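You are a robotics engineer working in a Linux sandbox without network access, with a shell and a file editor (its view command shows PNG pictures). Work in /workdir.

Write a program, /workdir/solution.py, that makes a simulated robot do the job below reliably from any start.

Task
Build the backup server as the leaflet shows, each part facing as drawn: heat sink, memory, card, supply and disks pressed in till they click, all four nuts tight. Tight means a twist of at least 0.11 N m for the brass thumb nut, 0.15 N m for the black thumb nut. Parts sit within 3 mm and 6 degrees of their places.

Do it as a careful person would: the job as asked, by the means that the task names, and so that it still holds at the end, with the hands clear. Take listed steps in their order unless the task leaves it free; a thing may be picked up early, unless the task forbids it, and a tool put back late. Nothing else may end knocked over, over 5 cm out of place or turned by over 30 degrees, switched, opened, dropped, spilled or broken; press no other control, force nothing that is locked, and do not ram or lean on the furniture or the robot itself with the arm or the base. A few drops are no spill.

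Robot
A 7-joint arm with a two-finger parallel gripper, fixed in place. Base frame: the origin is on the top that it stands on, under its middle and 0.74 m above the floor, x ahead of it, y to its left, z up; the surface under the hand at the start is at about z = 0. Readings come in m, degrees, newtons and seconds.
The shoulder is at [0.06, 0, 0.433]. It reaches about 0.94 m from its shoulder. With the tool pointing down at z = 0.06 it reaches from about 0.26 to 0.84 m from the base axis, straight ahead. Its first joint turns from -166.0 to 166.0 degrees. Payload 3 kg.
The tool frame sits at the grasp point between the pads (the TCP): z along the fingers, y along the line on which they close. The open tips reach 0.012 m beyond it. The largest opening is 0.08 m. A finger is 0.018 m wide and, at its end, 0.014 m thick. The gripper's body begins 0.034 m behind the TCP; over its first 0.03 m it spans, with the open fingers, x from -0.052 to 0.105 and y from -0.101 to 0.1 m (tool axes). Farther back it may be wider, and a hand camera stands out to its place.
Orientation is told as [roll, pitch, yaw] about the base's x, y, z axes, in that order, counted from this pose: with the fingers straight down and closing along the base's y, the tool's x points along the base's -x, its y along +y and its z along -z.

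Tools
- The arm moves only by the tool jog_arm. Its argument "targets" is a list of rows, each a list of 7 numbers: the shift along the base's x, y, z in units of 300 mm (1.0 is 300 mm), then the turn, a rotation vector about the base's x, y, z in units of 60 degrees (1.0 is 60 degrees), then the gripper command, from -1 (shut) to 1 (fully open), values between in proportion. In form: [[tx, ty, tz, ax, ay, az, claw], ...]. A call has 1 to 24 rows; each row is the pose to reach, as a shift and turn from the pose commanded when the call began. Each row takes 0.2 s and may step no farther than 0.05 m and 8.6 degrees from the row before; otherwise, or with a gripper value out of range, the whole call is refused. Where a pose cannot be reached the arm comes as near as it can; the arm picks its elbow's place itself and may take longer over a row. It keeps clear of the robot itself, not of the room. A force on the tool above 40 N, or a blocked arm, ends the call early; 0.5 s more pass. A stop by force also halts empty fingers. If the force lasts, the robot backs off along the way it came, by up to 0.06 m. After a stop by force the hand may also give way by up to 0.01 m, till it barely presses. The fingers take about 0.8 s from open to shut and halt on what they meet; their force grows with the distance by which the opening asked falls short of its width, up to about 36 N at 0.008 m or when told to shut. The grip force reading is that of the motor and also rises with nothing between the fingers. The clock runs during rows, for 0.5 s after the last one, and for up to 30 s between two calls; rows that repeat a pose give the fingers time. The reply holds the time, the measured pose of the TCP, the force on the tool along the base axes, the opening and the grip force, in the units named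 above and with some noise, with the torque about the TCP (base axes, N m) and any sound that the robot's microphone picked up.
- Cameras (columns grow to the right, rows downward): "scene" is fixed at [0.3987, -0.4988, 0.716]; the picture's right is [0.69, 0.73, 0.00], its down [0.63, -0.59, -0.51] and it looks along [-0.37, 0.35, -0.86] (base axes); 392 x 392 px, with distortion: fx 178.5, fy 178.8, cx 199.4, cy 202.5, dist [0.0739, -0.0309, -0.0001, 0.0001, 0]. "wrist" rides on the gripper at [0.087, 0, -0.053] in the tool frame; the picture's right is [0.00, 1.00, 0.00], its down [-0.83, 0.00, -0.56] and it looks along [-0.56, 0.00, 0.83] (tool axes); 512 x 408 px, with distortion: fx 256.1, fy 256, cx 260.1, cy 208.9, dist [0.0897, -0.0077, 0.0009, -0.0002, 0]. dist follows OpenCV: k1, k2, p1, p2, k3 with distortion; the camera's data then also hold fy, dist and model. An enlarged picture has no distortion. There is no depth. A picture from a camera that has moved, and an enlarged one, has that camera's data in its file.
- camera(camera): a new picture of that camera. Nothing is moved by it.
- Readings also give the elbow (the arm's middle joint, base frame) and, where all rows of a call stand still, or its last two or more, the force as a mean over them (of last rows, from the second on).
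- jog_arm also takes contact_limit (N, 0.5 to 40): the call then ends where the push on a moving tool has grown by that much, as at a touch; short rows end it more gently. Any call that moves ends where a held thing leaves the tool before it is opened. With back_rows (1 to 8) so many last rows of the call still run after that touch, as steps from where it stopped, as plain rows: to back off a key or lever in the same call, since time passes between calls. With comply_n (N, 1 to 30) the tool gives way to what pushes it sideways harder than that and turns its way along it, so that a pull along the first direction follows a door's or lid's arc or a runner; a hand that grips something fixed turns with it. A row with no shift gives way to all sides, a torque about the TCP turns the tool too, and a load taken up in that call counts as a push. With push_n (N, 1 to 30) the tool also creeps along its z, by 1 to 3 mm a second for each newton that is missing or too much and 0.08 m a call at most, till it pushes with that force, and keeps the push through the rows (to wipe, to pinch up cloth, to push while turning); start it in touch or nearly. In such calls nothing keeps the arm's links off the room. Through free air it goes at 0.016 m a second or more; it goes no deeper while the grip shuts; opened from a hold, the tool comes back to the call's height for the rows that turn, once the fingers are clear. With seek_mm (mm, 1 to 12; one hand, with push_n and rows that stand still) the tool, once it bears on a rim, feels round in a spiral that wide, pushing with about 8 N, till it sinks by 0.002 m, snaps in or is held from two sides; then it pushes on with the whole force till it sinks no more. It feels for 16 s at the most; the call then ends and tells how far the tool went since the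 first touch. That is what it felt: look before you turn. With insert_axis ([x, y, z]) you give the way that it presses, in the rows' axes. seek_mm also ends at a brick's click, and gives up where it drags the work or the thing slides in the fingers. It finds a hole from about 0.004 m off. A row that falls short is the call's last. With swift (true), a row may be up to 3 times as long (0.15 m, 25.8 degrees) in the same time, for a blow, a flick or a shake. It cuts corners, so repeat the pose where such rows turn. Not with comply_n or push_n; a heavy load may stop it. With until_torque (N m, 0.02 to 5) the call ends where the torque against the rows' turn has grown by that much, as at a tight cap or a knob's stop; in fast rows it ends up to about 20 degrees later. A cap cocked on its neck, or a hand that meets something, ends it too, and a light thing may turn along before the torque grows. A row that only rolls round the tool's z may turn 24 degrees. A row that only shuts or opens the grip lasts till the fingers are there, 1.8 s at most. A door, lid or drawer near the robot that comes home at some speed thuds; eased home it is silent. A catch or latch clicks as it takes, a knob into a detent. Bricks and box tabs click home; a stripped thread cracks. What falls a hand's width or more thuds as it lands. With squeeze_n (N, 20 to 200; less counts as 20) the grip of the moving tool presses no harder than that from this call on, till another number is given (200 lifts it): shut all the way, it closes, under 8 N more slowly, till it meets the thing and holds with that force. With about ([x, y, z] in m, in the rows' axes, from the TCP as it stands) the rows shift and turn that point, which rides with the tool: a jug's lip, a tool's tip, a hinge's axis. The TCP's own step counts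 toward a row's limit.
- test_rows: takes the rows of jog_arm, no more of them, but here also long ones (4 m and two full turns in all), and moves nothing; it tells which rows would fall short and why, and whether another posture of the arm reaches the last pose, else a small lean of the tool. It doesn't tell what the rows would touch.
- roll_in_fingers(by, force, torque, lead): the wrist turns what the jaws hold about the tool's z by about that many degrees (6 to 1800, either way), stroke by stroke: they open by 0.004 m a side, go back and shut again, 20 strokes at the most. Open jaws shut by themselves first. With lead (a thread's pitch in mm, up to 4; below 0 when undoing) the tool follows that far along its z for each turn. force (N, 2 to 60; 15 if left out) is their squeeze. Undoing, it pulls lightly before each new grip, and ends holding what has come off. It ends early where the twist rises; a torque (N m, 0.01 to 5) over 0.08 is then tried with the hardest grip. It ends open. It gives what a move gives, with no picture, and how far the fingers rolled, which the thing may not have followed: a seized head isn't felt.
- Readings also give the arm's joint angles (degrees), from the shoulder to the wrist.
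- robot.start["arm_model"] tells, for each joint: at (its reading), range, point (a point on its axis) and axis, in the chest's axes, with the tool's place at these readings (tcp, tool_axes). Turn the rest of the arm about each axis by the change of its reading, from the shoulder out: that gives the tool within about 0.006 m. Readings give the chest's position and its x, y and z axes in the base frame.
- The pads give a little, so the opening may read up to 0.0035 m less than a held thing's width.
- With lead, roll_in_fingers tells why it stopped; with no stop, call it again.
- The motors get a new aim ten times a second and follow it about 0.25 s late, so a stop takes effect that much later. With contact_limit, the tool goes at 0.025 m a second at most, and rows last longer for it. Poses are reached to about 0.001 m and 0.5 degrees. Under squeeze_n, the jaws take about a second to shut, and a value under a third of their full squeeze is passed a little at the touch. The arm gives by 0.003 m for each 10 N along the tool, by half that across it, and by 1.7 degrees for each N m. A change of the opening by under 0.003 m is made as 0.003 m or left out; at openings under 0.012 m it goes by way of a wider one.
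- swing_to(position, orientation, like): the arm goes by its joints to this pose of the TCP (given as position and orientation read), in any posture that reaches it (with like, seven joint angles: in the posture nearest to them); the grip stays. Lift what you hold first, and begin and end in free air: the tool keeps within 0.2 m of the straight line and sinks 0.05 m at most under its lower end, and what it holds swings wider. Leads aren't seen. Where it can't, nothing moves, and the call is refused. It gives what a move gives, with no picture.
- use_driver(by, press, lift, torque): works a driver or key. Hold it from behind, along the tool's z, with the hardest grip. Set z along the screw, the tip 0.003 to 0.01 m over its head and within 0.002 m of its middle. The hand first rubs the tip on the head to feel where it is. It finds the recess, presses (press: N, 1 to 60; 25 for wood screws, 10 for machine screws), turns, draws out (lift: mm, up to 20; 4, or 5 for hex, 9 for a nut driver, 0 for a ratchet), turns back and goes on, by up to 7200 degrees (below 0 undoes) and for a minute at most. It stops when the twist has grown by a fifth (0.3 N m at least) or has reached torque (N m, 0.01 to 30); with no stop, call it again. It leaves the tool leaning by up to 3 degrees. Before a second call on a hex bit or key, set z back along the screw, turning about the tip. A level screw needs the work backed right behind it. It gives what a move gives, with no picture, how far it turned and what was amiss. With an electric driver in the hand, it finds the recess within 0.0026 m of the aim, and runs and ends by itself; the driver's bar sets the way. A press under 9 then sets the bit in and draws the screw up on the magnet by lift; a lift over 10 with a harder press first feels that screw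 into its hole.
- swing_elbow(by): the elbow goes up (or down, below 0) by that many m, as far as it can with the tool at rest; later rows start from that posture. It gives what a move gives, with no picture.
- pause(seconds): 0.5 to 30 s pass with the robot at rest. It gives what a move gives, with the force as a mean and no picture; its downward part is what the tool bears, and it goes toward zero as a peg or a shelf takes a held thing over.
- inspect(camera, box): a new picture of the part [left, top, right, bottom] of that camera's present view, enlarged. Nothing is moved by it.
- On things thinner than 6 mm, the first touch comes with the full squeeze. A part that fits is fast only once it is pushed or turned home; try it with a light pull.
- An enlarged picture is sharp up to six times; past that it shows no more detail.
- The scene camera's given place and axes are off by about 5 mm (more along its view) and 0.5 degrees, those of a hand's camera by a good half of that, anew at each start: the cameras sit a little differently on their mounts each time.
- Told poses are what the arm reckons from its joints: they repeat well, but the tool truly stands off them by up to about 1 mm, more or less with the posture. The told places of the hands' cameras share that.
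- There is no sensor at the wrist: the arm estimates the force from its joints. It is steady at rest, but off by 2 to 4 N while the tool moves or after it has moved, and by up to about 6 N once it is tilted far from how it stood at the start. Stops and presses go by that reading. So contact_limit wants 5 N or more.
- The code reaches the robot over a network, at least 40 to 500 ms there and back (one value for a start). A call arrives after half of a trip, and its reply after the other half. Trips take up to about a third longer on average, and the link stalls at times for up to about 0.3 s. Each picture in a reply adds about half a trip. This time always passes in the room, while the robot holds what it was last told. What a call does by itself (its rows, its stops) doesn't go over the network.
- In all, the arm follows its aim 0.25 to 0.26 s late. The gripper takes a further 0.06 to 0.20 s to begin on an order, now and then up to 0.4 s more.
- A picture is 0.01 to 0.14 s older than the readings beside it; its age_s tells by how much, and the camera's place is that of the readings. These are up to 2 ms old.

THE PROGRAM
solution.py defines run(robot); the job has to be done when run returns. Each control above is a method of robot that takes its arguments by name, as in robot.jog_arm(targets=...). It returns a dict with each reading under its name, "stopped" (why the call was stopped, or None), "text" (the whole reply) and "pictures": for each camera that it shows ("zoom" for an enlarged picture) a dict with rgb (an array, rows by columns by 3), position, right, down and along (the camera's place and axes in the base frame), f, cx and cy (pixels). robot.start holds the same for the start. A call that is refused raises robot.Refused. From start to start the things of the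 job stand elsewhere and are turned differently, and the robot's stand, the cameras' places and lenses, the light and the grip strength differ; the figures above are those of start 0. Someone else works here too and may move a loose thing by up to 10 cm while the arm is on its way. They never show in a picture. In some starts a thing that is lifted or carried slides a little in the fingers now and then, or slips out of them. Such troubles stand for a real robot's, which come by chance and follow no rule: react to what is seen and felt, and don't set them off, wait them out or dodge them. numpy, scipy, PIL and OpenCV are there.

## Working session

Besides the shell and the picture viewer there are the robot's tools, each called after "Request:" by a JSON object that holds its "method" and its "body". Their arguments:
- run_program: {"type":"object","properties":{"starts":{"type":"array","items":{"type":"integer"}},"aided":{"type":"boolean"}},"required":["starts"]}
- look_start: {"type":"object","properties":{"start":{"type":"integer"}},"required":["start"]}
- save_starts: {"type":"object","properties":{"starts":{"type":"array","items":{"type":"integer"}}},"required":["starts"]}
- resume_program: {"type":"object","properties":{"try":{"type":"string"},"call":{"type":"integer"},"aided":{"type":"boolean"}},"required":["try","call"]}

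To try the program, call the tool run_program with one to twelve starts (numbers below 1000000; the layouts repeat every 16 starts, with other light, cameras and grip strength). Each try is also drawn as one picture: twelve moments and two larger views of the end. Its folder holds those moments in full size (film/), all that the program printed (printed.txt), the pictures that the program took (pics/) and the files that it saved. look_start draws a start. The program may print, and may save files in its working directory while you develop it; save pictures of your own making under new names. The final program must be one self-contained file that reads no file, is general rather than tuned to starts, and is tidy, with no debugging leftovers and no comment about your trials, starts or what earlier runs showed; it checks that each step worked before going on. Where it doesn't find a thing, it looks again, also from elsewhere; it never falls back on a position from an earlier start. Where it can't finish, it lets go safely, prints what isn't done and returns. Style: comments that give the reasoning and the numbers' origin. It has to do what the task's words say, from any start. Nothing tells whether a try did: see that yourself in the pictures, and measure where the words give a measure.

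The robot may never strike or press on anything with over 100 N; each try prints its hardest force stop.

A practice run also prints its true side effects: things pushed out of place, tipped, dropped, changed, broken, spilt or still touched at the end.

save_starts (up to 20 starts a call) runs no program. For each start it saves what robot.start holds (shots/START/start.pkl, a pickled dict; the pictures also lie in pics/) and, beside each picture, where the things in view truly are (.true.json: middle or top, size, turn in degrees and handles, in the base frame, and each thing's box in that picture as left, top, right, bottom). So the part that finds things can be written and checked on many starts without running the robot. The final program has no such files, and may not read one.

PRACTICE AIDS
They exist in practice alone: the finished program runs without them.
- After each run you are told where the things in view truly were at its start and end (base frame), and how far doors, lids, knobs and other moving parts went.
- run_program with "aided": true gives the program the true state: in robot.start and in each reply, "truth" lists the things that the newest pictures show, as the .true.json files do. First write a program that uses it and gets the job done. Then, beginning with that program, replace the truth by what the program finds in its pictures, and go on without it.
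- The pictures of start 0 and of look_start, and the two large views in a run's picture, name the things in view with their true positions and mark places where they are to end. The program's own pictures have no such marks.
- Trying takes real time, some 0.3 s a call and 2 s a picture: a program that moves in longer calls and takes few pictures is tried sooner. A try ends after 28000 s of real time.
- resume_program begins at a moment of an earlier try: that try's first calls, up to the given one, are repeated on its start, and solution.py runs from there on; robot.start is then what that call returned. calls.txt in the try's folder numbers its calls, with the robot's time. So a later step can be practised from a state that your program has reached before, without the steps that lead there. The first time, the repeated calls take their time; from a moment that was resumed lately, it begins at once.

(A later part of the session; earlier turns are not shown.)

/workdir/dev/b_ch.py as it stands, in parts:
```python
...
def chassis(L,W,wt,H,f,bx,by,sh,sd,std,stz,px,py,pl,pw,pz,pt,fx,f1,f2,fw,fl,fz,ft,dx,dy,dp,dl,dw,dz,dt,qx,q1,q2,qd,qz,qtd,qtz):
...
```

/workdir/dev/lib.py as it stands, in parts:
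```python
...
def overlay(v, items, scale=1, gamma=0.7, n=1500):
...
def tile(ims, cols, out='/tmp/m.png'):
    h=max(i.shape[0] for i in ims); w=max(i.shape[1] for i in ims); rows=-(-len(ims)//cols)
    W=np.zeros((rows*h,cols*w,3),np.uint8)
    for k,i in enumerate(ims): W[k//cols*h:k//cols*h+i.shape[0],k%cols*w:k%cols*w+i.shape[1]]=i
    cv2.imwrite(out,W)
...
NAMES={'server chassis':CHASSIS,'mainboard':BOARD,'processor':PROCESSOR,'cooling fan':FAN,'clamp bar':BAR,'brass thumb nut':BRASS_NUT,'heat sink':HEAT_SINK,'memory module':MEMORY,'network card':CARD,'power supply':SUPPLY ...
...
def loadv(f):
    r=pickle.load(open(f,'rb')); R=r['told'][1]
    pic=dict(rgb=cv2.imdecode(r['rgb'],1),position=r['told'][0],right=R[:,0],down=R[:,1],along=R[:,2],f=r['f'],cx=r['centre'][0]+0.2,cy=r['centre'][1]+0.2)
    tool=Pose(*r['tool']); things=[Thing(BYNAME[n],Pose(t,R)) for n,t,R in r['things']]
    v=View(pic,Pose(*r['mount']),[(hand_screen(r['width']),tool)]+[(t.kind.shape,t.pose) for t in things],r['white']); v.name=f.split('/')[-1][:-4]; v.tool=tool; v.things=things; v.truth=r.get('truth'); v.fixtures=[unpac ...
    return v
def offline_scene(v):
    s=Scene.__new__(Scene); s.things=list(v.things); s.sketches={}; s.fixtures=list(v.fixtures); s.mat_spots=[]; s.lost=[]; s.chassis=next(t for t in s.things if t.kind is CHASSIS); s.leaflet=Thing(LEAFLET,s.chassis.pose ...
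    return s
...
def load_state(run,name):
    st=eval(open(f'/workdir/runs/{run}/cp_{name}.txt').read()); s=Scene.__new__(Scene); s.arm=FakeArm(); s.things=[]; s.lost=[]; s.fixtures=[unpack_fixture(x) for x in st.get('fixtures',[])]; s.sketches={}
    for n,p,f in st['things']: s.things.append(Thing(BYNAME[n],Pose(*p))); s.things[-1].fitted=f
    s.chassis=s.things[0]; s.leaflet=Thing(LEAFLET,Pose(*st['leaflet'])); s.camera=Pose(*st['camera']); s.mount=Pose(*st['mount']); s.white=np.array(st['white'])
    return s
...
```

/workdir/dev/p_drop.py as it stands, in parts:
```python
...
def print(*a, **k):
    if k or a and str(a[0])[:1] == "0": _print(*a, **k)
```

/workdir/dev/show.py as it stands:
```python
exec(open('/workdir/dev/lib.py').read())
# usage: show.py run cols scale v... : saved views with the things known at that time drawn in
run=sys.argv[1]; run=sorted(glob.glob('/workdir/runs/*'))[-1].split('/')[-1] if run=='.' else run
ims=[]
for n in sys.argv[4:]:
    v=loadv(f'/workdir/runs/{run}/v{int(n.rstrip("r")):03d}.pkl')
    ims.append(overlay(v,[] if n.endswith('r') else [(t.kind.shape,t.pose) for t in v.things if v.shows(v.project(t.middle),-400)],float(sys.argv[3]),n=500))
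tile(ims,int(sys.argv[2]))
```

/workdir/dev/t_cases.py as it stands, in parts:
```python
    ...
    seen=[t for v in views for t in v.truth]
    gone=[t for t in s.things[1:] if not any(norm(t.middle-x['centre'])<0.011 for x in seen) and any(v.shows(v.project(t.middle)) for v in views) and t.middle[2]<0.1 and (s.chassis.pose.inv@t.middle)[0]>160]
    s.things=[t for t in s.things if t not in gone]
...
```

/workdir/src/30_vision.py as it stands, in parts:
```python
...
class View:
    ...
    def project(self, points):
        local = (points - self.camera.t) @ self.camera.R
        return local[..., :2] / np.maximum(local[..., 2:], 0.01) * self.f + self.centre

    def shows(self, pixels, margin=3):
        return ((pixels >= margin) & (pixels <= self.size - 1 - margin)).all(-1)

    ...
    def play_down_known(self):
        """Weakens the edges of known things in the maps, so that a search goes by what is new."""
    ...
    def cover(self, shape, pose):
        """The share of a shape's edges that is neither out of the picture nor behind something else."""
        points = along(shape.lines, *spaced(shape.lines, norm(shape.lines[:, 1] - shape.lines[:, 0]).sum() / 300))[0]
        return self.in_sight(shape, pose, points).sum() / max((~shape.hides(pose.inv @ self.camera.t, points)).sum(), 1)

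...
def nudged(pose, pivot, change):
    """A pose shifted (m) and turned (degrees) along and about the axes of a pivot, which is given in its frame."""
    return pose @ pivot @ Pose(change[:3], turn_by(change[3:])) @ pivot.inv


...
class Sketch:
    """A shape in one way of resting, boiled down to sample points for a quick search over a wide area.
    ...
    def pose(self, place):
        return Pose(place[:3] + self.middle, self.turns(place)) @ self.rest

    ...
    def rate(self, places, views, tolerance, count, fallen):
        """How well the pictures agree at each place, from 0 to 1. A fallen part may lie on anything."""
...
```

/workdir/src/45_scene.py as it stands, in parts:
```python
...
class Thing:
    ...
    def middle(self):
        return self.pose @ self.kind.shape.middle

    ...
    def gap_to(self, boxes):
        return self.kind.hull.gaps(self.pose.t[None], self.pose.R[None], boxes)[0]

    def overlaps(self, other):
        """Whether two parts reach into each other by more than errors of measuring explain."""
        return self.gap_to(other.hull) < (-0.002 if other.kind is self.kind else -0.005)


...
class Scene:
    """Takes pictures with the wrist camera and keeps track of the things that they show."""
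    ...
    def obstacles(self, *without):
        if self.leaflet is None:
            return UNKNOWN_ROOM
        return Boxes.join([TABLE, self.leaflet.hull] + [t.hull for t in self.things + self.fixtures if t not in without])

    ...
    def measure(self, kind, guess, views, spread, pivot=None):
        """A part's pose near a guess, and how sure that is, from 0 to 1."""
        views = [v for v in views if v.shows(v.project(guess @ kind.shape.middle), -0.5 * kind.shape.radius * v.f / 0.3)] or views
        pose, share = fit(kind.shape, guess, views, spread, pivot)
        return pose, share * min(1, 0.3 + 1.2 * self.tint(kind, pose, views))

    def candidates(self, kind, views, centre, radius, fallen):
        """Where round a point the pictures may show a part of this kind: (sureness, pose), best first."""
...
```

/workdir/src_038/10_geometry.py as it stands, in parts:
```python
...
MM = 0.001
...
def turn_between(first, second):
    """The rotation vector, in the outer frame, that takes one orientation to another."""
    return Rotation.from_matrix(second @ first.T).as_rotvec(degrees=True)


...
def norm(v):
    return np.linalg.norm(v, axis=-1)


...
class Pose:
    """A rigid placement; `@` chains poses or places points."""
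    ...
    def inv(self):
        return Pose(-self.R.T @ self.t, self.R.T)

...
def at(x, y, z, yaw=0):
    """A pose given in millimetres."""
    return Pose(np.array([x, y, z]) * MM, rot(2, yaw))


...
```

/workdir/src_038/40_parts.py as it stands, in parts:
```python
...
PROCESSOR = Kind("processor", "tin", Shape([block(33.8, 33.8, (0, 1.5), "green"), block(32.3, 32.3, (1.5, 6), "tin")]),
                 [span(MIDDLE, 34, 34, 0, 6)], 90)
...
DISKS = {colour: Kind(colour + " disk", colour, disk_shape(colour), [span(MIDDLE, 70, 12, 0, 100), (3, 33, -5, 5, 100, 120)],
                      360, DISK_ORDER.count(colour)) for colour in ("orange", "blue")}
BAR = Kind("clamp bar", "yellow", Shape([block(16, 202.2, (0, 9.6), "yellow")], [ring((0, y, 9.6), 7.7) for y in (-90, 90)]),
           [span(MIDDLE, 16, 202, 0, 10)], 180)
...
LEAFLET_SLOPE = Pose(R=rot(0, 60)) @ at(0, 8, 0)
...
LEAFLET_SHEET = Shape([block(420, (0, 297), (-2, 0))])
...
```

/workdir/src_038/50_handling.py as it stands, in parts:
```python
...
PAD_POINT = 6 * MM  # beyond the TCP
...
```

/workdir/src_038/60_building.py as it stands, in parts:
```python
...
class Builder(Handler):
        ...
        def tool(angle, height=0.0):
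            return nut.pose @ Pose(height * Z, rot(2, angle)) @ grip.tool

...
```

View /tmp/m.png

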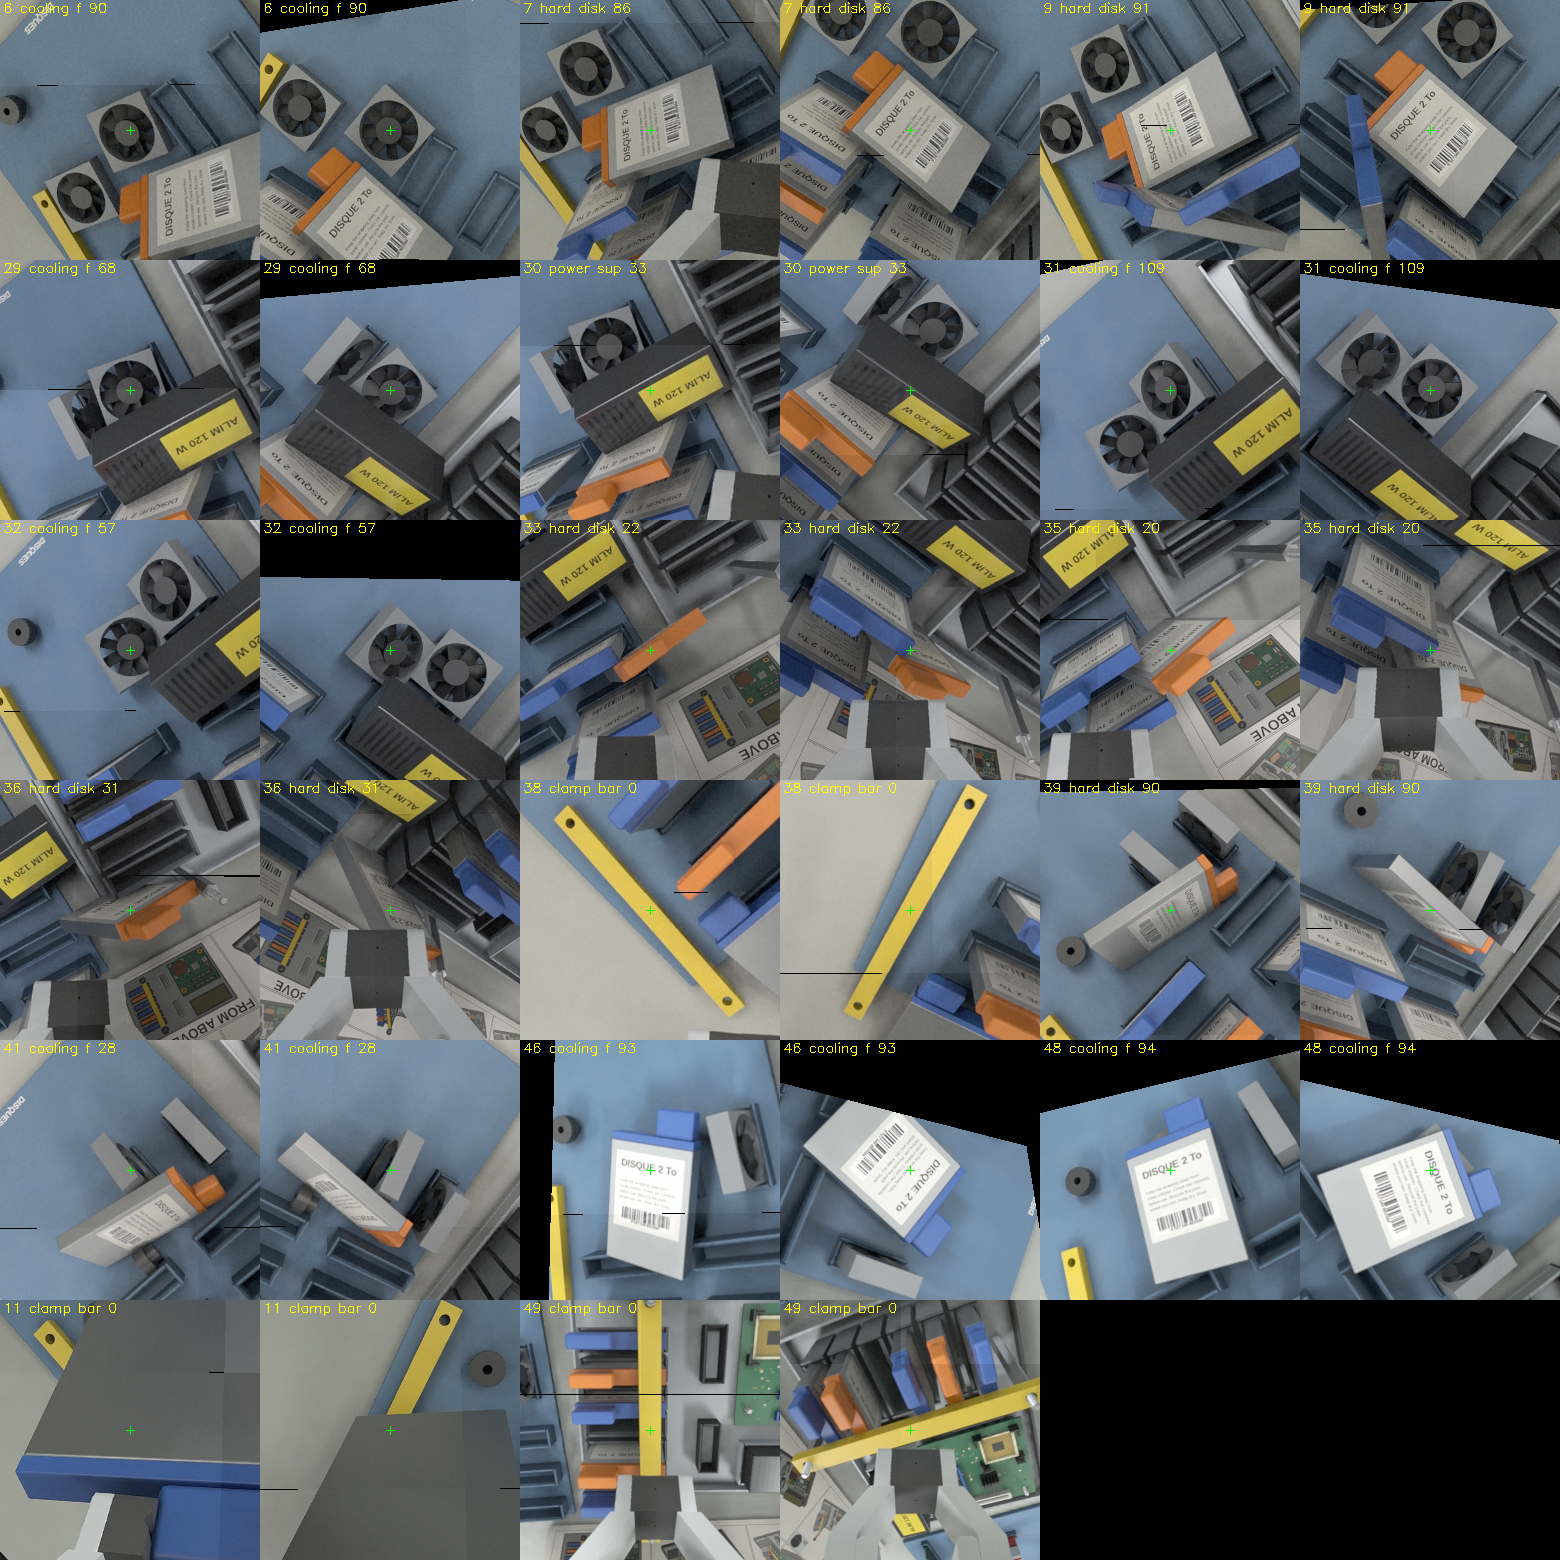

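```bash
cd /workdir; cat > dev/t_diag.py <<'E'
exec(open('/workdir/dev/lib.py').read())
cases=eval(open('/workdir/dev/cases_%s.txt'%sys.argv[1]).read())
LOG=lambda *a: None
def prep(i):
    run,first,name,centre,tilt=cases[i]; centre=np.array(centre)
    views=[loadv(f'/workdir/runs/{run}/v{first+k:03d}.pkl') for k in range(8)]
    s=offline_scene(views[0]); s.leaflet=load_state(run,'s').leaflet
    seen=[t for v in views for t in v.truth]
    gone=[t for t in s.things[1:] if not any(norm(t.middle-x['centre'])<0.011 for x in seen) and any(v.shows(v.project(t.middle)) for v in views) and t.middle[2]<0.1 and (s.chassis.pose.inv@t.middle)[0]>0.160]
    s.things=[t for t in s.things if t not in gone]
    for v in views: v.screens=[x for x in v.screens if not any(norm(x[1].t-g.pose.t)<1e-6 and x[0] is g.kind.shape for g in gone)]+[(LEAFLET_SHEET,s.leaflet.pose@LEAFLET_SLOPE)]; v.play_down_known()
    return s,views,name,centre,gone
for i in map(int,sys.argv[2:]):
    s,views,name,centre,gone=prep(i)
    c=views[0].camera; mid=c.t-c.R[:,2]*c.t[2]/c.R[2,2]
    log=[]
    _l=Scene.likelihood
    def lk(self,t):
        r=_l(self,t)
        if norm(t.middle-centre)<0.012: log.append((round(norm(t.middle-centre)*1000),r,[o.kind.name for o in self.things+[self.leaflet] if t.overlaps(o)], round(t.lowest*1000), round(1000*t.gap_to(self.obstacles(t)))))
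        return r
    Scene.likelihood=lk
    _r=Sketch.refine; seeds=[]
    def rf(self,views,places,steps,period,most,fallen=False):
        out=_r(self,views,places,steps,period,most,fallen)
        d=lambda p: norm(p[:,:3]+self.middle-centre) if len(p) else np.array([9.])
        if d(places).min()<0.015: seeds.append((round(1000*d(places).min()),int(d(places).argmin()),round(1000*d(out).min()),self.rate(out,views,0.002,120,fallen)[d(out).argmin()].round(2)))
        return out
    Sketch.refine=rf
    found=[]
    for kind in DISKS.values() if name=='hard disk' else [NAMES[name]]: found+=[(p,Thing(kind,q)) for p,q in s.candidates(kind,views,mid,0.22,True)]
    print(i,name,'gone',[g.kind.name for g in gone],'\n  seeds',seeds,'\n  like',log[:5],'\n  found',[(round(p,2),round(1000*norm(t.middle-centre))) for p,t in sorted(found,key=lambda e:-e[0])[:5]],flush=True)
    Scene.likelihood=_l; Sketch.refine=_r
E
export OPENBLAS_NUM_THREADS=1; sed -i 's/\[0\]>160\]/[0]>0.160]/' dev/t_cases.py; (python3 dev/t_diag.py 038 6 7 9 29 30 31 > /tmp/a.txt 2>&1 & python3 dev/t_diag.py 038 32 33 35 38 39 41 49 > /tmp/b.txt 2>&1; wait); cat /tmp/a.txt /tmp/b.txt
```

```text
6 cooling fan gone ['orange disk', 'blue disk', 'fan', 'fan', 'black thumb nut', 'black thumb nut'] 
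  seeds [(8, 114, 55, np.float64(0.74)), (1, 64, 0, np.float64(0.89)), (0, 366, 1, np.float64(0.89)), (9, 219, 55, np.float64(0.71))] 
  like [(1, 1, [], 8, -10), (0, 1, [], 8, -10), (0, 1, [], 8, -10), (0, 1, [], 8, -10), (1, 1, [], 8, -10)] 
  found [(0.88, 1), (0.88, 1), (0.87, 0), (0.87, 0), (0.87, 0)]
7 hard disk gone ['orange disk', 'blue disk', 'fan', 'fan', 'black thumb nut', 'black thumb nut'] 
  seeds [(2, 1, 1, np.float64(0.81)), (1, 84, 14, np.float64(0.53)), (1, 11, 2, np.float64(0.75)), (2, 2, 9, np.float64(0.59)), (13, 67, 19, np.float64(0.54)), (14, 367, 46, np.float64(0.6)), (7, 294, 38, np.float64(0.53))] 
  like [(1, 0.85, [], 9, -8), (12, 1, [], 3, -15), (2, 0.85, [], 9, -8), (8, 0.85, [], 9, -9)] 
  found [(0.67, 64), (0.6, 1), (0.59, 2), (0.57, 89), (0.48, 73)]
9 hard disk gone ['fan', 'fan', 'black thumb nut'] 
  seeds [(13, 3, 16, np.float64(0.58)), (7, 1, 19, np.float64(0.48)), (1, 10, 1, np.float64(0.85)), (1, 39, 13, np.float64(0.52)), (7, 36, 11, np.float64(0.63)), (8, 201, 5, np.float64(0.56))] 
  like [(0, 1, [], 15, -2), (10, 0.85, [], 16, -2), (1, 1, [], 14, -2)] 
  found [(0.77, 0), (0.58, 64), (0.57, 64), (0.43, 1), (0.42, 13)]
29 cooling fan gone ['orange disk', 'blue disk', 'blue disk', 'fan', 'black thumb nut'] 
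  seeds [(14, 352, 44, np.float64(0.72)), (2, 22, 3, np.float64(0.74)), (2, 88, 58, np.float64(0.66)), (15, 347, 44, np.float64(0.76)), (14, 350, 44, np.float64(0.72))] 
  like [(1, 1, [], 14, -4)] 
  found [(0.7, 1), (0.52, 129), (0.51, 129), (0.51, 127), (0.5, 130)]
30 power supply gone ['orange disk', 'blue disk', 'blue disk', 'fan', 'black thumb nut'] 
  seeds [(2, 7, 2, np.float64(0.83)), (8, 255, 47, np.float64(0.65)), (9, 152, 46, np.float64(0.6)), (1, 332, 9, np.float64(0.65)), (1, 38, 5, np.float64(0.64)), (1, 235, 3, np.float64(0.64))] 
  like [(1, 0, ['fan'], 1, -7), (5, 0, ['fan'], 0, -8), (2, 0, ['fan'], -1, -9), (2, 0, ['orange disk', 'fan'], 0, -8), (2, 0, ['orange disk', 'fan'], 0, -8)] 
  found [(0.48, 49), (0.47, 49), (0.46, 46), (0.45, 46), (0.41, 45)]
31 cooling fan gone ['orange disk', 'blue disk', 'fan', 'fan', 'black thumb nut'] 
  seeds [(1, 14, 4, np.float64(0.74)), (1, 146, 2, np.float64(0.82)), (1, 99, 1, np.float64(0.82)), (1, 12, 3, np.float64(0.69)), (2, 3, 1, np.float64(0.73)), (1, 20, 4, np.float64(0.76))] 
  like [(2, 1, [], -2, -10), (1, 1, [], 9, 0), (1, 1, [], 9, 0), (1, 1, [], 9, 0), (1, 1, [], 9, 0)] 
  found [(0.85, 1), (0.84, 1), (0.83, 1), (0.82, 1), (0.82, 1)]
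32 cooling fan gone ['orange disk', 'blue disk', 'fan', 'fan', 'black thumb nut'] 
  seeds [(2, 35, 8, np.float64(0.71)), (2, 304, 3, np.float64(0.78)), (2, 357, 4, np.float64(0.79)), (2, 342, 7, np.float64(0.67)), (3, 38, 54, np.float64(0.73)), (2, 39, 9, np.float64(0.69))] 
  like [(1, 1, [], 9, -9), (1, 1, [], 10, -8), (1, 1, [], 9, -9), (9, 1, [], -3, -16), (1, 1, [], 9, -9)] 
  found [(0.85, 55), (0.84, 55), (0.83, 55), (0.82, 55), (0.82, 55)]
33 hard disk gone ['orange disk', 'blue disk', 'fan', 'fan', 'black thumb nut'] 
  seeds [(2, 88, 5, np.float64(0.67)), (1, 24, 3, np.float64(0.53)), (4, 357, 27, np.float64(0.59)), (12, 313, 67, np.float64(0.48)), (13, 369, 62, np.float64(0.6)), (14, 213, 18, np.float64(0.55)), (14, 222, 54, np.float64(0.72)), (7, 24, 36, np.float64(0.66)), (7, 4, 11, np.float64(0.62))] 
  like [(1, 0, ['blue disk'], 0, -9), (5, 0, ['blue disk'], 23, -7)] 
  found [(0.77, 168), (0.74, 158), (0.63, 168), (0.57, 158), (0.52, 149)]
35 hard disk gone ['fan', 'fan', 'black thumb nut', 'black thumb nut'] 
  seeds [(4, 242, 18, np.float64(0.41)), (14, 46, 16, np.float64(0.49)), (15, 37, 26, np.float64(0.51)), (1, 112, 15, np.float64(0.52)), (12, 226, 44, np.float64(0.66)), (14, 16, 21, np.float64(0.62)), (14, 375, 17, np.float64(0.63)), (14, 179, 19, np.float64(0.57))] 
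  like [] 
  found [(0.77, 59), (0.47, 53), (0.46, 55), (0.45, 43), (0.42, 32)]
38 clamp bar gone ['clamp bar', 'orange disk', 'blue disk', 'black thumb nut', 'black thumb nut'] 
  seeds [(0, 51, 2, np.float64(0.94)), (1, 139, 3, np.float64(0.71)), (1, 103, 3, np.float64(0.66)), (0, 41, 2, np.float64(0.94))] 
  like [(1, 1, [], 8, 0), (1, 1, [], 7, 0), (3, 1, [], 7, -1), (1, 1, [], 7, -1), (2, 1, [], 5, -3)] 
  found [(0.9, 1), (0.87, 1), (0.77, 1), (0.76, 1), (0.57, 3)]
39 hard disk gone ['clamp bar', 'orange disk', 'blue disk', 'black thumb nut', 'black thumb nut'] 
  seeds [(1, 212, 1, np.float64(0.84)), (1, 33, 20, np.float64(0.57)), (9, 247, 59, np.float64(0.48))] 
  like [(1, 0, ['fan'], 8, -6)] 
  found [(0.76, 73), (0.74, 106), (0.65, 71), (0.58, 71), (0.54, 104)]
41 cooling fan gone ['fan'] 
  seeds [(0, 46, 2, np.float64(0.82)), (4, 102, 36, np.float64(0.72)), (5, 41, 34, np.float64(0.7)), (1, 6, 3, np.float64(0.84)), (0, 14, 1, np.float64(0.85)), (0, 8, 7, np.float64(0.79))] 
  like [(1, 1, [], 8, -10), (6, 1, [], 10, -7), (1, 1, [], 8, -10), (1, 1, [], 8, -10), (6, 1, [], 10, -7)] 
  found [(0.72, 1), (0.69, 1), (0.68, 1), (0.65, 43), (0.64, 6)]
49 clamp bar gone ['fan', 'black thumb nut', 'black thumb nut'] 
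  seeds [(0, 5, 2, np.float64(0.67)), (0, 51, 13, np.float64(0.59)), (1, 18, 12, np.float64(0.58)), (1, 13, 1, np.float64(0.7))] 
  like [(1, 0, ['chassis'], 109, -11), (1, 0, ['chassis'], 108, -11)] 
  found [(0.36, 102), (0.0, 1), (0.0, 58), (0.0, 15), (0.0, 13)]
```

```bash
cd /workdir; cat dev/st.sh; dev/st.sh 038_start14 3 170 | head -40; grep -h "seated" runs/036*/log.txt runs/038*/log.txt | awk '{print}' | wc -l; grep -h -B12 "checkpoint 3 " runs/036*/log.txt runs/038*/log.txt | grep -E "seated|lowered|load " | cut -c1-120
```

```text
#!/bin/bash
# usage: st.sh run step [width] : the log of one step
cd /workdir; awk -v s="$2" '$1=="STEP"{p=($2==s)} p' runs/$1/log.txt | grep -vE "^swing|^    " | sed -E 's/(examine \[[^]]*\]) ([a-z ]+) \[[^]]*\]/\1 \2/; s/ +/ /g' | cut -c1-${3:-120}
STEP 3 processor True 6
choose processor 4.08 cost 0.00 width 33.80 lean 0 yaw -179 389
 examine ['v088'] processor [158.9 415.59 15.9 ] 0 0.10
pick processor off plan [-0.23 0.81 0.02] [-0.01 0.06 -0.01]
 gripped 32.50 [-0.42 -0.19 0.5 ]
DROP 390 [158.2 416.1 54.9]
TROUBLE 391 forced drop
 hunch v089 processor 0.68 [163. 420. 19.] -2 3
 closer v097 2 0.72 [163. 419. 20.] -2 1 True
 examine ['v097', 'v098'] processor [162.86 418.98 16.64] -2 0.00
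choose processor 4.01 cost 0.00 width 33.80 lean 0 yaw -179 403
 examine ['v097', 'v098', 'v099'] processor [162.94 418.94 16.83] -2 1.20
pick processor off plan [-0.16 0.13 0.19] [-0.71 -1. 0. ]
 gripped 31.80 [-0.1 0.29 -0.33]
 load v100 0.62 [ 1.76 0.79 -0.85] [ 0.09 -0.05 -0.12]
 base v101 0.60 0.59 [-0.74 0.21 0.07] [-0.06 0.1 0.07]
 lowered [ 0.19 -0.07 3.86] [ 1.1 -0.4 1.4]
 seated v102 0.55 [-2.03 -0.27 0.44] [-0.03 -0.06 0.46]
== checkpoint 3 453 cpu 127.49 t 625.50 MB 405
174
  load v071 0.72 [-0.42 -0.47 -0.17] [ 0.16  0.27 -0.13]
  lowered [-0.11  0.47  1.34] [ 0.3 -1.   0.3]
  seated v073 0.86 [-0.49  0.07 -1.1 ] [ 0.35  0.69 -0.23]
  load v084 0.74 [-0.51  0.54 -0.13] [-0.88  0.77 -0.47]
  lowered [ 0.04 -0.02  1.37] [ 0.1  1.  -0.5]
  seated v086 0.77 [-0.54 -0.48 -0.57] [-0.31  0.51  0.18]
  load v139 0.79 [ 1.2  -0.14  0.74] [-0.21 -0.3   0.43]
  lowered [0.71 0.15 1.86] [1.1 2.6 2.2]
  seated v141 0.82 [-0.23  0.14  0.33] [ 0.1  -0.89 -0.24]
  load v100 0.70 [ 0.83 -0.92  0.38] [-0.31 -0.31 -0.1 ]
  lowered [-0.21  0.36  1.75] [2.  1.  2.2]
  seated v102 0.71 [-0.64  0.57 -0.68] [-0.16  0.15 -0.11]
  load v079 0.62 [0.31 0.07 0.49] [-0.05 -0.34  0.12]
  lowered [-0.28 -0.55  0.73] [0.3 0.  2.1]
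  seated v081 0.73 [1.34 0.09 0.42] [-0.15 -0.33  0.12]
  load v100 0.62 [ 1.76  0.79 -0.85] [ 0.09 -0.05 -0.12]
  lowered [ 0.19 -0.07  3.86] [ 1.1 -0.4  1.4]
  seated v102 0.55 [-2.03 -0.27  0.44] [-0.03 -0.06  0.46]
  lowered [ 0.09  0.26 -0.09] [-0.2 -1.   0.3]
  load v104 0.69 [1.02 0.17 0.62] [-0.37 -0.81 -0.01]
  lowered [-0.72  0.26  3.23] [ 0.6 -1.8  0.8]
  seated v106 0.64 [-1.7  -0.17  0.39] [ 0.16 -0.86 -0.44]
```

```bash
cd /workdir; grep -l "load v104 0.69" runs/03*/log.txt; cat > /tmp/t.py <<'E'
exec(open('/workdir/dev/lib.py').read())
ims=[]
for run,n in (('038_start14',100),('038_start15',104),('036_start8',139)):
  try: v=loadv(f'/workdir/runs/{run}/v{n:03d}.pkl')
  except Exception as e: print(e); continue
  s=offline_scene(v); th=[t for t in v.things if t.kind is PROCESSOR][0]; v.screens=[x for x in v.screens if x[0] is not PROCESSOR.shape]
  tr=[t for t in (v.truth or []) if t['name']=='processor']
  print(run, th.middle*1000, tr and (np.array(tr[0]['centre'])*1000, tr[0]['tilt']))
  pads=th.pose.inv@v.tool@Pose(PAD_POINT*Z)
  for z in (0,1.5,3,5):
    for spread in ((0.7,0.7,0.5,0.7,0.8,1.1),(1.5,1.2,3,1.5,5,2.5)):
      g=nudged(th.pose,pads,np.array([0,0,z*MM,0,0,0])); p,sh=s.measure(PROCESSOR,g,[v],spread,pads); print(z,spread[0],round(sh,2),(th.pose.inv@p).t/MM,turn_between(np.eye(3),(th.pose.inv@p).R))
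      if spread[0]==0.7 and z in(0,3): ims.append(overlay(v,[(PROCESSOR.shape,p)]))
tile(ims,2)
E
export OPENBLAS_NUM_THREADS=1; python3 /tmp/t.py
```

```text
runs/038_start15/log.txt
038_start14 [207.705  71.35   45.219] (array([208.,  72.,  43.]), 2)
0 0.7 0.52 [ 1.865  0.286 -0.768] [-0.186 -0.107  0.235]
0 1.5 0.58 [-1.318  0.514 -3.178] [ 0.117  2.401 -0.16 ]
1.5 0.7 0.54 [ 0.981  0.922 -1.418] [-0.129  0.421  0.176]
1.5 1.5 0.55 [ 1.085  0.869 -1.341] [-0.287  0.359  0.354]
3 0.7 0.56 [-0.879  0.888 -2.857] [-0.176  2.094  0.141]
3 1.5 0.56 [ 1.024  0.887 -1.384] [-0.243  0.399  0.314]
5 0.7 0.56 [-1.453  0.515 -3.283] [-0.025  2.464 -0.001]
5 1.5 0.55 [ 1.048  0.917 -1.368] [-0.166  0.383  0.229]
038_start15 [251.64  116.112  45.757] (array([252., 117.,  45.]), 0)
0 0.7 0.63 [1.044 0.156 0.637] [-0.383 -0.828 -0.004]
0 1.5 0.64 [1.055 0.112 0.644] [-0.541 -0.829  0.169]
1.5 0.7 0.62 [-1.125  0.642 -1.104] [-0.45   0.887  0.164]
1.5 1.5 0.64 [1.12  0.134 0.694] [-0.493 -0.866  0.111]
3 0.7 0.62 [-1.234 -0.343 -1.185] [-0.469  0.953  0.171]
3 1.5 0.61 [-1.146 -0.34  -1.112] [-0.414  0.909  0.098]
5 0.7 0.27 [-1.092  0.326 -3.949] [-0.204 -1.33  -0.153]
5 1.5 0.63 [-1.166 -0.442 -1.128] [-0.762  0.931  0.506]
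036_start8 [340.005 -25.533  20.65 ] []
0 0.7 0.0 [ 0.  0. -0.] [-0.  0.  0.]
0 1.5 0.0 [ 0.  0. -0.] [-0.  0.  0.]
1.5 0.7 0.0 [-0.001  0.016 -1.5  ] [-0.  0.  0.]
1.5 1.5 0.0 [-0.001  0.016 -1.5  ] [-0.  0.  0.]
3 0.7 0.0 [-0.003  0.031 -3.   ] [-0.  0.  0.]
3 1.5 0.0 [-0.003  0.031 -3.   ] [-0.  0.  0.]
5 0.7 0.0 [-0.004  0.052 -5.   ] [-0.  0.  0.]
5 1.5 0.0 [-0.004  0.052 -5.   ] [-0.  0.  0.]
```

View /tmp/m.png

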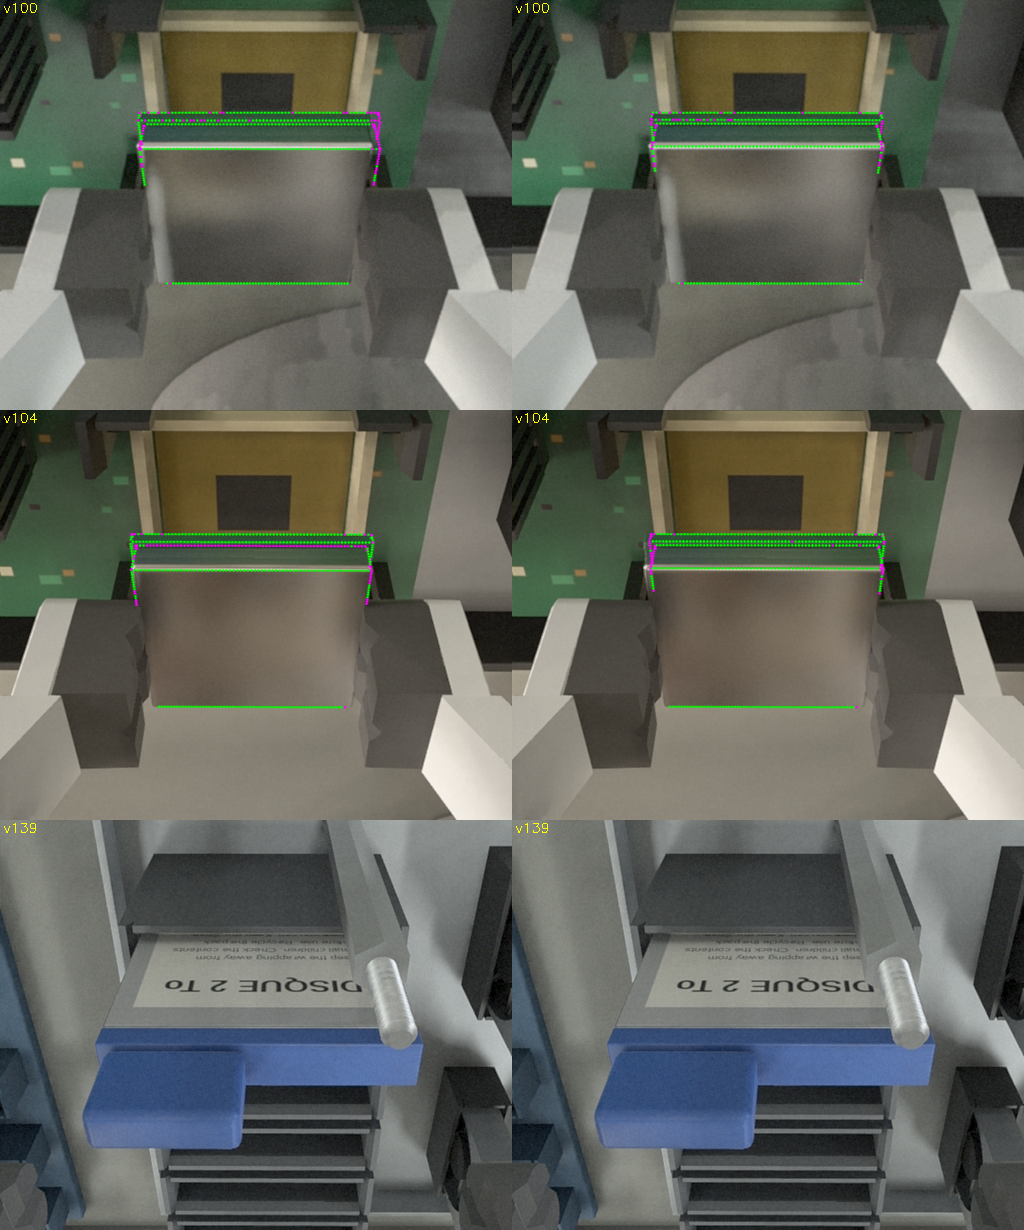

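```bash
cd /workdir; cat dev/sub.py; cat > /tmp/t.py <<'E'
exec(open('/workdir/dev/lib.py').read())
ims=[]; LOG=lambda *a: print(a[3:])
for n in (27,324):
  v=loadv(f'/workdir/runs/038_start12/v{n:03d}.pkl')
  s=offline_scene(v); 
  if n==27: th=[t for t in load_state('038_start12','s').things if t.kind is BAR][0]
  else: th=[t for t in v.things if t.kind is BAR][0]
  v.screens=[x for x in v.screens if x[0] is not BAR.shape]
  tr=[t for t in (v.truth or []) if t['name']=='clamp bar']
  print(th.middle*1000, tr and (np.array(tr[0]['centre'])*1000, tr[0]['tilt']))
  for y in (-30,-15,0,15,30):
      p,sh=s.measure(BAR,th.pose@at(0,y,0),[v],(2.5,4,1,1,1,2)); print(y,round(sh,2),(th.pose.inv@p).t/MM, round(v.cover(BAR.shape,p),2))
      if y in (0,): ims.append(overlay(v,[(BAR.shape,p)]))
tile(ims,2)
E
export OPENBLAS_NUM_THREADS=1; python3 /tmp/t.py; dev/st.sh 038_start15 5 150 | head -50;  dev/st.sh 038_start15 6 150 | head -30
```

```text
def sub(p,*pairs):
    p='/workdir/'+p; s=open(p).read()
    for a,b in pairs:
        assert s.count(a)==1,(p,a,s.count(a))
        s=s.replace(a,b)
    open(p,'w').write(s)
def between(p,a,b,new):
    p='/workdir/'+p; s=open(p).read(); assert s.count(a)==1,(a,s.count(a))
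    i=s.index(a); j=s.index(b,i) if b else len(s)
    open(p,'w').write(s[:i]+new+s[j:])
[ 354.442 -367.664   12.748] (array([ 325., -368.,   13.]), 0)
-30 0.52 [ -0.335 -31.094  -0.869] 0.88
-15 0.5 [ -0.342 -12.883  -0.888] 1.0
0 0.62 [-0.37   1.979 -0.956] 1.0
15 0.67 [-0.425 22.441 -1.113] 0.89
30 0.95 [-0.424 30.018 -1.106] 0.84
[ 354.442 -367.664   12.748] (array([ 325., -364.,   13.]), 0)
-30 0.46 [  3.721 -25.868   0.231] 0.9
-15 0.48 [  3.73  -13.46    0.144] 0.96
0 0.77 [ 3.776 13.384 -0.199] 0.8
15 0.77 [ 3.773 15.664  0.116] 0.79
30 0.97 [ 3.793 28.963  0.12 ] 0.74
STEP 5 memory module True 15
choose memory module 5.98 cost 0.00 width 68.00 lean 0 yaw 177 4
 examine ['v113'] memory module [359.89 294.76 8.09] 90 0.00
pick memory module off plan [0.25 0.28 0.07] [-0. 0.05 -0.05]
 gripped 67.20 [ 0.41 -0.16 0.21]
DROP 477 [347.3 241.3 110.5]
TROUBLE 478 forced drop
 hunch v114 memory module 0.71 [371. 254. 16.] -114 114
 closer v122 2 0.72 [370. 254. 15.] -115 112 True
 examine ['v122', 'v123'] memory module [357.26 258.48 20.8 ] -115 112.10
TROUBLE 504 no grip suits the memory module
TROUBLE 504 no grip suits the memory module
choose memory module 5.90 cost 0.00 width 68.00 lean 0 yaw 177 4
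 examine ['v124'] memory module [409.82 294.38 8.37] 90 0.00
pick memory module off plan [-0.2 -3.6 8.35] [ 0. -0.03 -0.12]
 gripped 67.20 [0.09 0.22 0.03]
 load v125 0.63 [-0.15 -0.25 -0.21] [0.13 0.09 0.15]
 base v126 0.74 0.74 [-0.12 -0.36 -0.01] [ 0.01 0. -0.01]
 lowered [ 0.09 -0.06 6.36] [ 1.9 -3.1 2.4]
 pushed 12 [-0.01 -0.02 5.06] [ 2.26 -3.5 9.97] 
 pushed 20 [0.39 0.53 0.06] [ 1.55 -3.23 14.06] heard: snap
 seated v127 0.77 [ 0.45 -0.79 0.13] [ 0.01 -0.16 0.06]
== checkpoint 5 545 cpu 170.04 t 720.00 MB 457
STEP 6 memory module True 20
choose memory module -1.00 cost 4.44 width 45.03 lean 29 yaw -172 453
 examine ['v122', 'v123', 'v128'] memory module [357.29 258.54 20.89] -115 112.30
pick memory module off plan [ 0.1 0.18 -0.06] [-0.55 0.34 0.05]
 gripped 0.00 [ 1.43 -0.9 1.35]
TROUBLE 559 the fingers did not close on the memory module
choose memory module -1.10 cost 4.44 width 45.03 lean -29 yaw 8 692
 examine ['v122', 'v123', 'v129'] memory module [357.23 258.43 20.44] -115 112.00
pick memory module off plan [-0.13 -0.2 -0.31] [ 0.3 -0.35 -0.08]
TROUBLE 572 the fingers met something beside the memory module
choose memory module -2.05 cost 5.11 width 45.03 lean 18 yaw 23 658
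 examine ['v122', 'v123', 'v130'] memory module [357.26 258.49 20.83] -115 112.10
pick memory module off plan [0.04 0.06 0.34] [0.13 0.03 0.01]
 gripped 0.00 [ 0.08 -0.16 0.86]
TROUBLE 589 the fingers did not close on the memory module
choose memory module -1.78 cost 4.44 width 45.03 lean -29 yaw 8 644
 examine ['v122', 'v123', 'v131'] memory module [357.25 258.48 20.79] -115 112.10
 examine ['v131'] memory module [355.46 259.03 22.19] -131 117.30
pick memory module off plan [-0.58 -5.02 -0.63] [ 0.67 5.51 -15.02]
choose memory module -0.13 cost 3.67 width 45.03 lean 26 yaw 83 457
 examine ['v122', 'v123', 'v132'] memory module [355.72 258.24 23.09] -130 117.60
 examine ['v132'] memory module [355.56 258.55 22.54] -130 116.40
pick memory module off plan [ 0.1 -0.38 0.7 ] [-1.17 -0.25 0.1 ]
TROUBLE 611 the fingers met something beside the memory module
choose memory module 0.38 cost 3.50 width 45.03 lean -28 yaw -98 437
 examine ['v122', 'v123', 'v133'] memory module [356.02 258.93 21.86] -131 116.90
 examine ['v133'] memory module [356.01 258.92 21.77] -131 116.80
pick memory module off plan [ 0.32 0.23 -0.89] [ 0.24 0.26 -0.53]
 gripped 0.00 [ 1.46 -0.52 2.09]
TROUBLE 627 the fingers did not close on the memory module
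```

View /tmp/m.png

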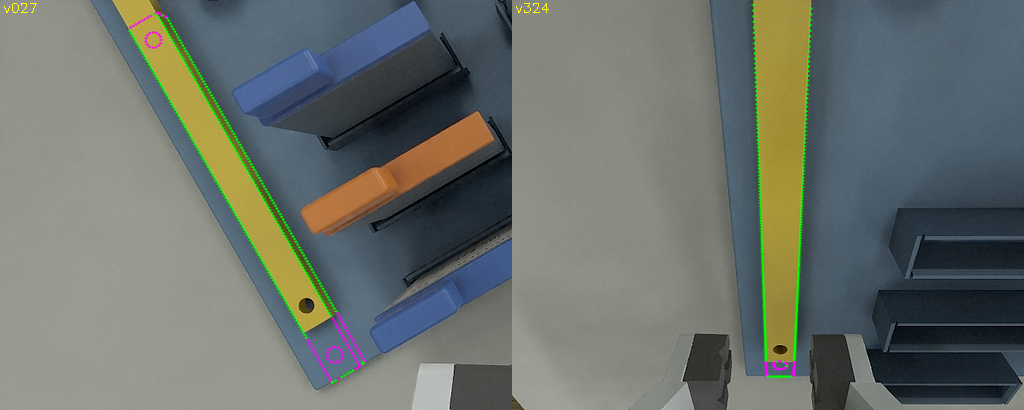

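```bash
cd /workdir; export OPENBLAS_NUM_THREADS=1; python3 dev/show.py 038_start15 3 0.8 122 123 128; cp /tmp/m.png /tmp/m1.png; dev/st.sh 038_start14 8 130 | head -24; dev/st.sh 038_start11 8 130 | head -12; for s in 3 5 6 10 11 12 14 15; do echo $s $(tail -n 3 runs/038_start$s/printed.txt | grep -E "^0"); done
```

```text
STEP 8 power supply True 30
choose power supply 5.89 cost 0.00 width 43.30 lean 0 yaw 91 4
 examine ['v269'] power supply [ 136.53 -247.36 8.13] -90 0.00
pick power supply off plan [ 0.81 -0.09 0.08] [ 0.03 -0. -0.35]
 gripped 44.10 [0.27 0.08 0.77]
DROP 1412 [349. 77.6 238. ]
TROUBLE 1413 forced drop
 hunch v270 power supply 0.66 [378. 83. 41.] -124 180
 closer v278 2 0.60 [378. 83. 42.] 56 179 True
 examine ['v278', 'v279'] power supply [378.01 83.27 61.58] -124 179.20
TROUBLE 1447 no grip suits the power supply
TROUBLE 1447 no grip suits the power supply
TROUBLE 1447 no grip suits the power supply
TROUBLE 1447 no grip suits the power supply
TROUBLE 1447 no grip suits the power supply
FAILED 8 gave up on the power supply
== checkpoint 8 1447 cpu 404.29 t 2055.90 MB 405
STEP 8 power supply True 8
choose power supply 6.00 cost 0.00 width 43.30 lean 0 yaw 90 4
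 examine ['v059'] power supply [ 186.4 -298.89 8.32] -90 0.00
pick power supply off plan [ 0.72 -0.64 0.25] [0.02 0.02 0.03]
 gripped 44.00 [-0.41 0.3 -0.02]
DROP 156 [ 186.5 -298.8 100. ]
TROUBLE 157 forced drop
 hunch v060 power supply 0.81 [ 187. -298. 27.] -90 0
 closer v068 2 0.79 [ 187. -298. 28.] -90 0 True
 examine ['v068', 'v069'] power supply [ 186.72 -298.01 7.8 ] -90 0.00
choose power supply 5.91 cost 0.00 width 43.30 lean 0 yaw 90 4
 examine ['v068', 'v069', 'v070'] power supply [ 186.67 -298.05 7.98] -90 0.00
3 0+123 8-622 11+74 12+172 13+46 14+152 15+269 16+52 17+39 18+111 19+133
5 0+55 8+137 11+271 12+193 13+133 14+46 15-399 16+160 17+174 18+81 19-587
6 0+127 8+64 11+64 12+130 13+148 14-852 15+164 16+748 17-403
10 0+206 8+62 11+161 12+69 13+143 14+136 15+56 16+57 17+122 18+58 19+122
11 0+149 8-1224 11+175 12+184 13+64 14+332 15-416 16+64 17+55 18+180 19-919
12 0+39 8+47 11+218 12+194 13+364 14+199 15+265 16-337 17-283
14 0+49 1+52 2+278 3+124 4-750 5+65 6+59 7-464 8-91 9+159 10+49
15 0+42 1+36 2+171 3+191 4+71 5+126 6-145 7+96 8+48 9+59 10+37
```

View /tmp/m1.png

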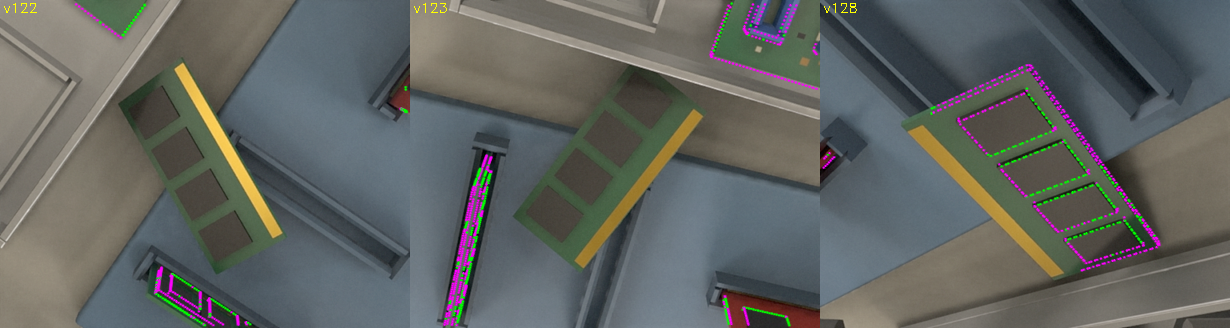

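```bash
cd /workdir; dev/st.sh 038_start14 7 110 | head -22; echo; dev/st.sh 038_start11 15 110 | head -16; echo; dev/st.sh 038_start11 19 110 | grep -v "examine" | head -24; echo; dev/st.sh 038_start12 16 110 | head -8
```

```text
STEP 7 card True 18
choose card 5.99 cost 0.00 width 13.80 lean 0 yaw -179 4
 examine ['v156'] card [244.31 245.24 8. ] -90 0.00
pick card off plan [-0.09 0.25 0.11] [0.01 0.01 0.32]
 gripped 13.30 [ 0.39 -0.03 -0. ]
DROP 1018 [225.4 174.8 121.3]
TROUBLE 1019 forced drop
FAILED 7 the card is not to be found
== checkpoint 7 1387 cpu 376.59 t 1964.90 MB 405

STEP 15 orange disk True 13
 hunch v215 orange disk 0.47 [ 322. -324. 66.] -4 129
 closer v223 2 0.51 [ 315. -345. 64.] -4 146 True
 closer v223 2 0.39 [ 317. -337. 65.] -4 146 True
 closer v223 2 0.38 [ 323. -327. 65.] 176 114 True
FAILED 15 the orange disk is not to be found
== checkpoint 15 1513 cpu 576.62 t 2633.60 MB 429

STEP 19 black thumb nut True 9
choose black thumb nut 3.18 cost 1.80 width 24.00 lean 0 yaw -105 4148
pick black thumb nut off plan [0.99 0.57 0.31] [-0.02 0.01 0. ]
 gripped 21.30 [ 0.54 0.13 -0.38]
 rough v356 [0.83, 0.83, 0.83] [-0.73 -0.25 0.42] [-0.07 0.47 -0.01]
DROP 1708 [ 85.7 -390.9 86.5]
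TROUBLE 1709 forced drop
 hunch v357 black thumb nut 0.71 [ 86. -392. 9.] 180 180
 closer v365 2 0.63 [ 86. -392. 9.] -179 180 True
 closer v365 2 0.53 [ 86. -392. 10.] -180 179 True
 closer v365 2 0.49 [ 87. -392. 8.] 154 64 True
 hunch v357 black thumb nut 0.56 [ 262. -339. 19.] -121 56
 closer v367 2 0.45 [ 260. -330. 14.] 82 78 True
 closer v367 2 0.44 [ 264. -331. 12.] -101 97 True
 closer v367 2 0.43 [ 258. -331. 16.] -164 83 True
 hunch v357 black thumb nut 0.53 [ 223. -330. 23.] 9 45
 closer v369 2 0.48 [ 237. -344. 14.] 169 116 True
 closer v369 2 0.44 [ 231. -344. 7.] 11 64 True
 closer v369 2 0.38 [ 238. -336. 17.] 15 42 True
 hunch v371 black thumb nut 0.59 [ 235. -359. 7.] 9 40
 closer v379 2 0.41 [ 238. -355. 8.] -13 42 True
 closer v379 2 0.38 [ 242. -365. 8.] -20 46 True
 closer v379 2 0.36 [ 255. -362. 26.] 91 35 True
 hunch v371 black thumb nut 0.57 [ 243. -335. 15.] 33 56

STEP 16 blue disk True 26
FAILED 16 the blue disk is not to be found
== checkpoint 16 1204 cpu 545.44 t 1748.40 MB 401
```

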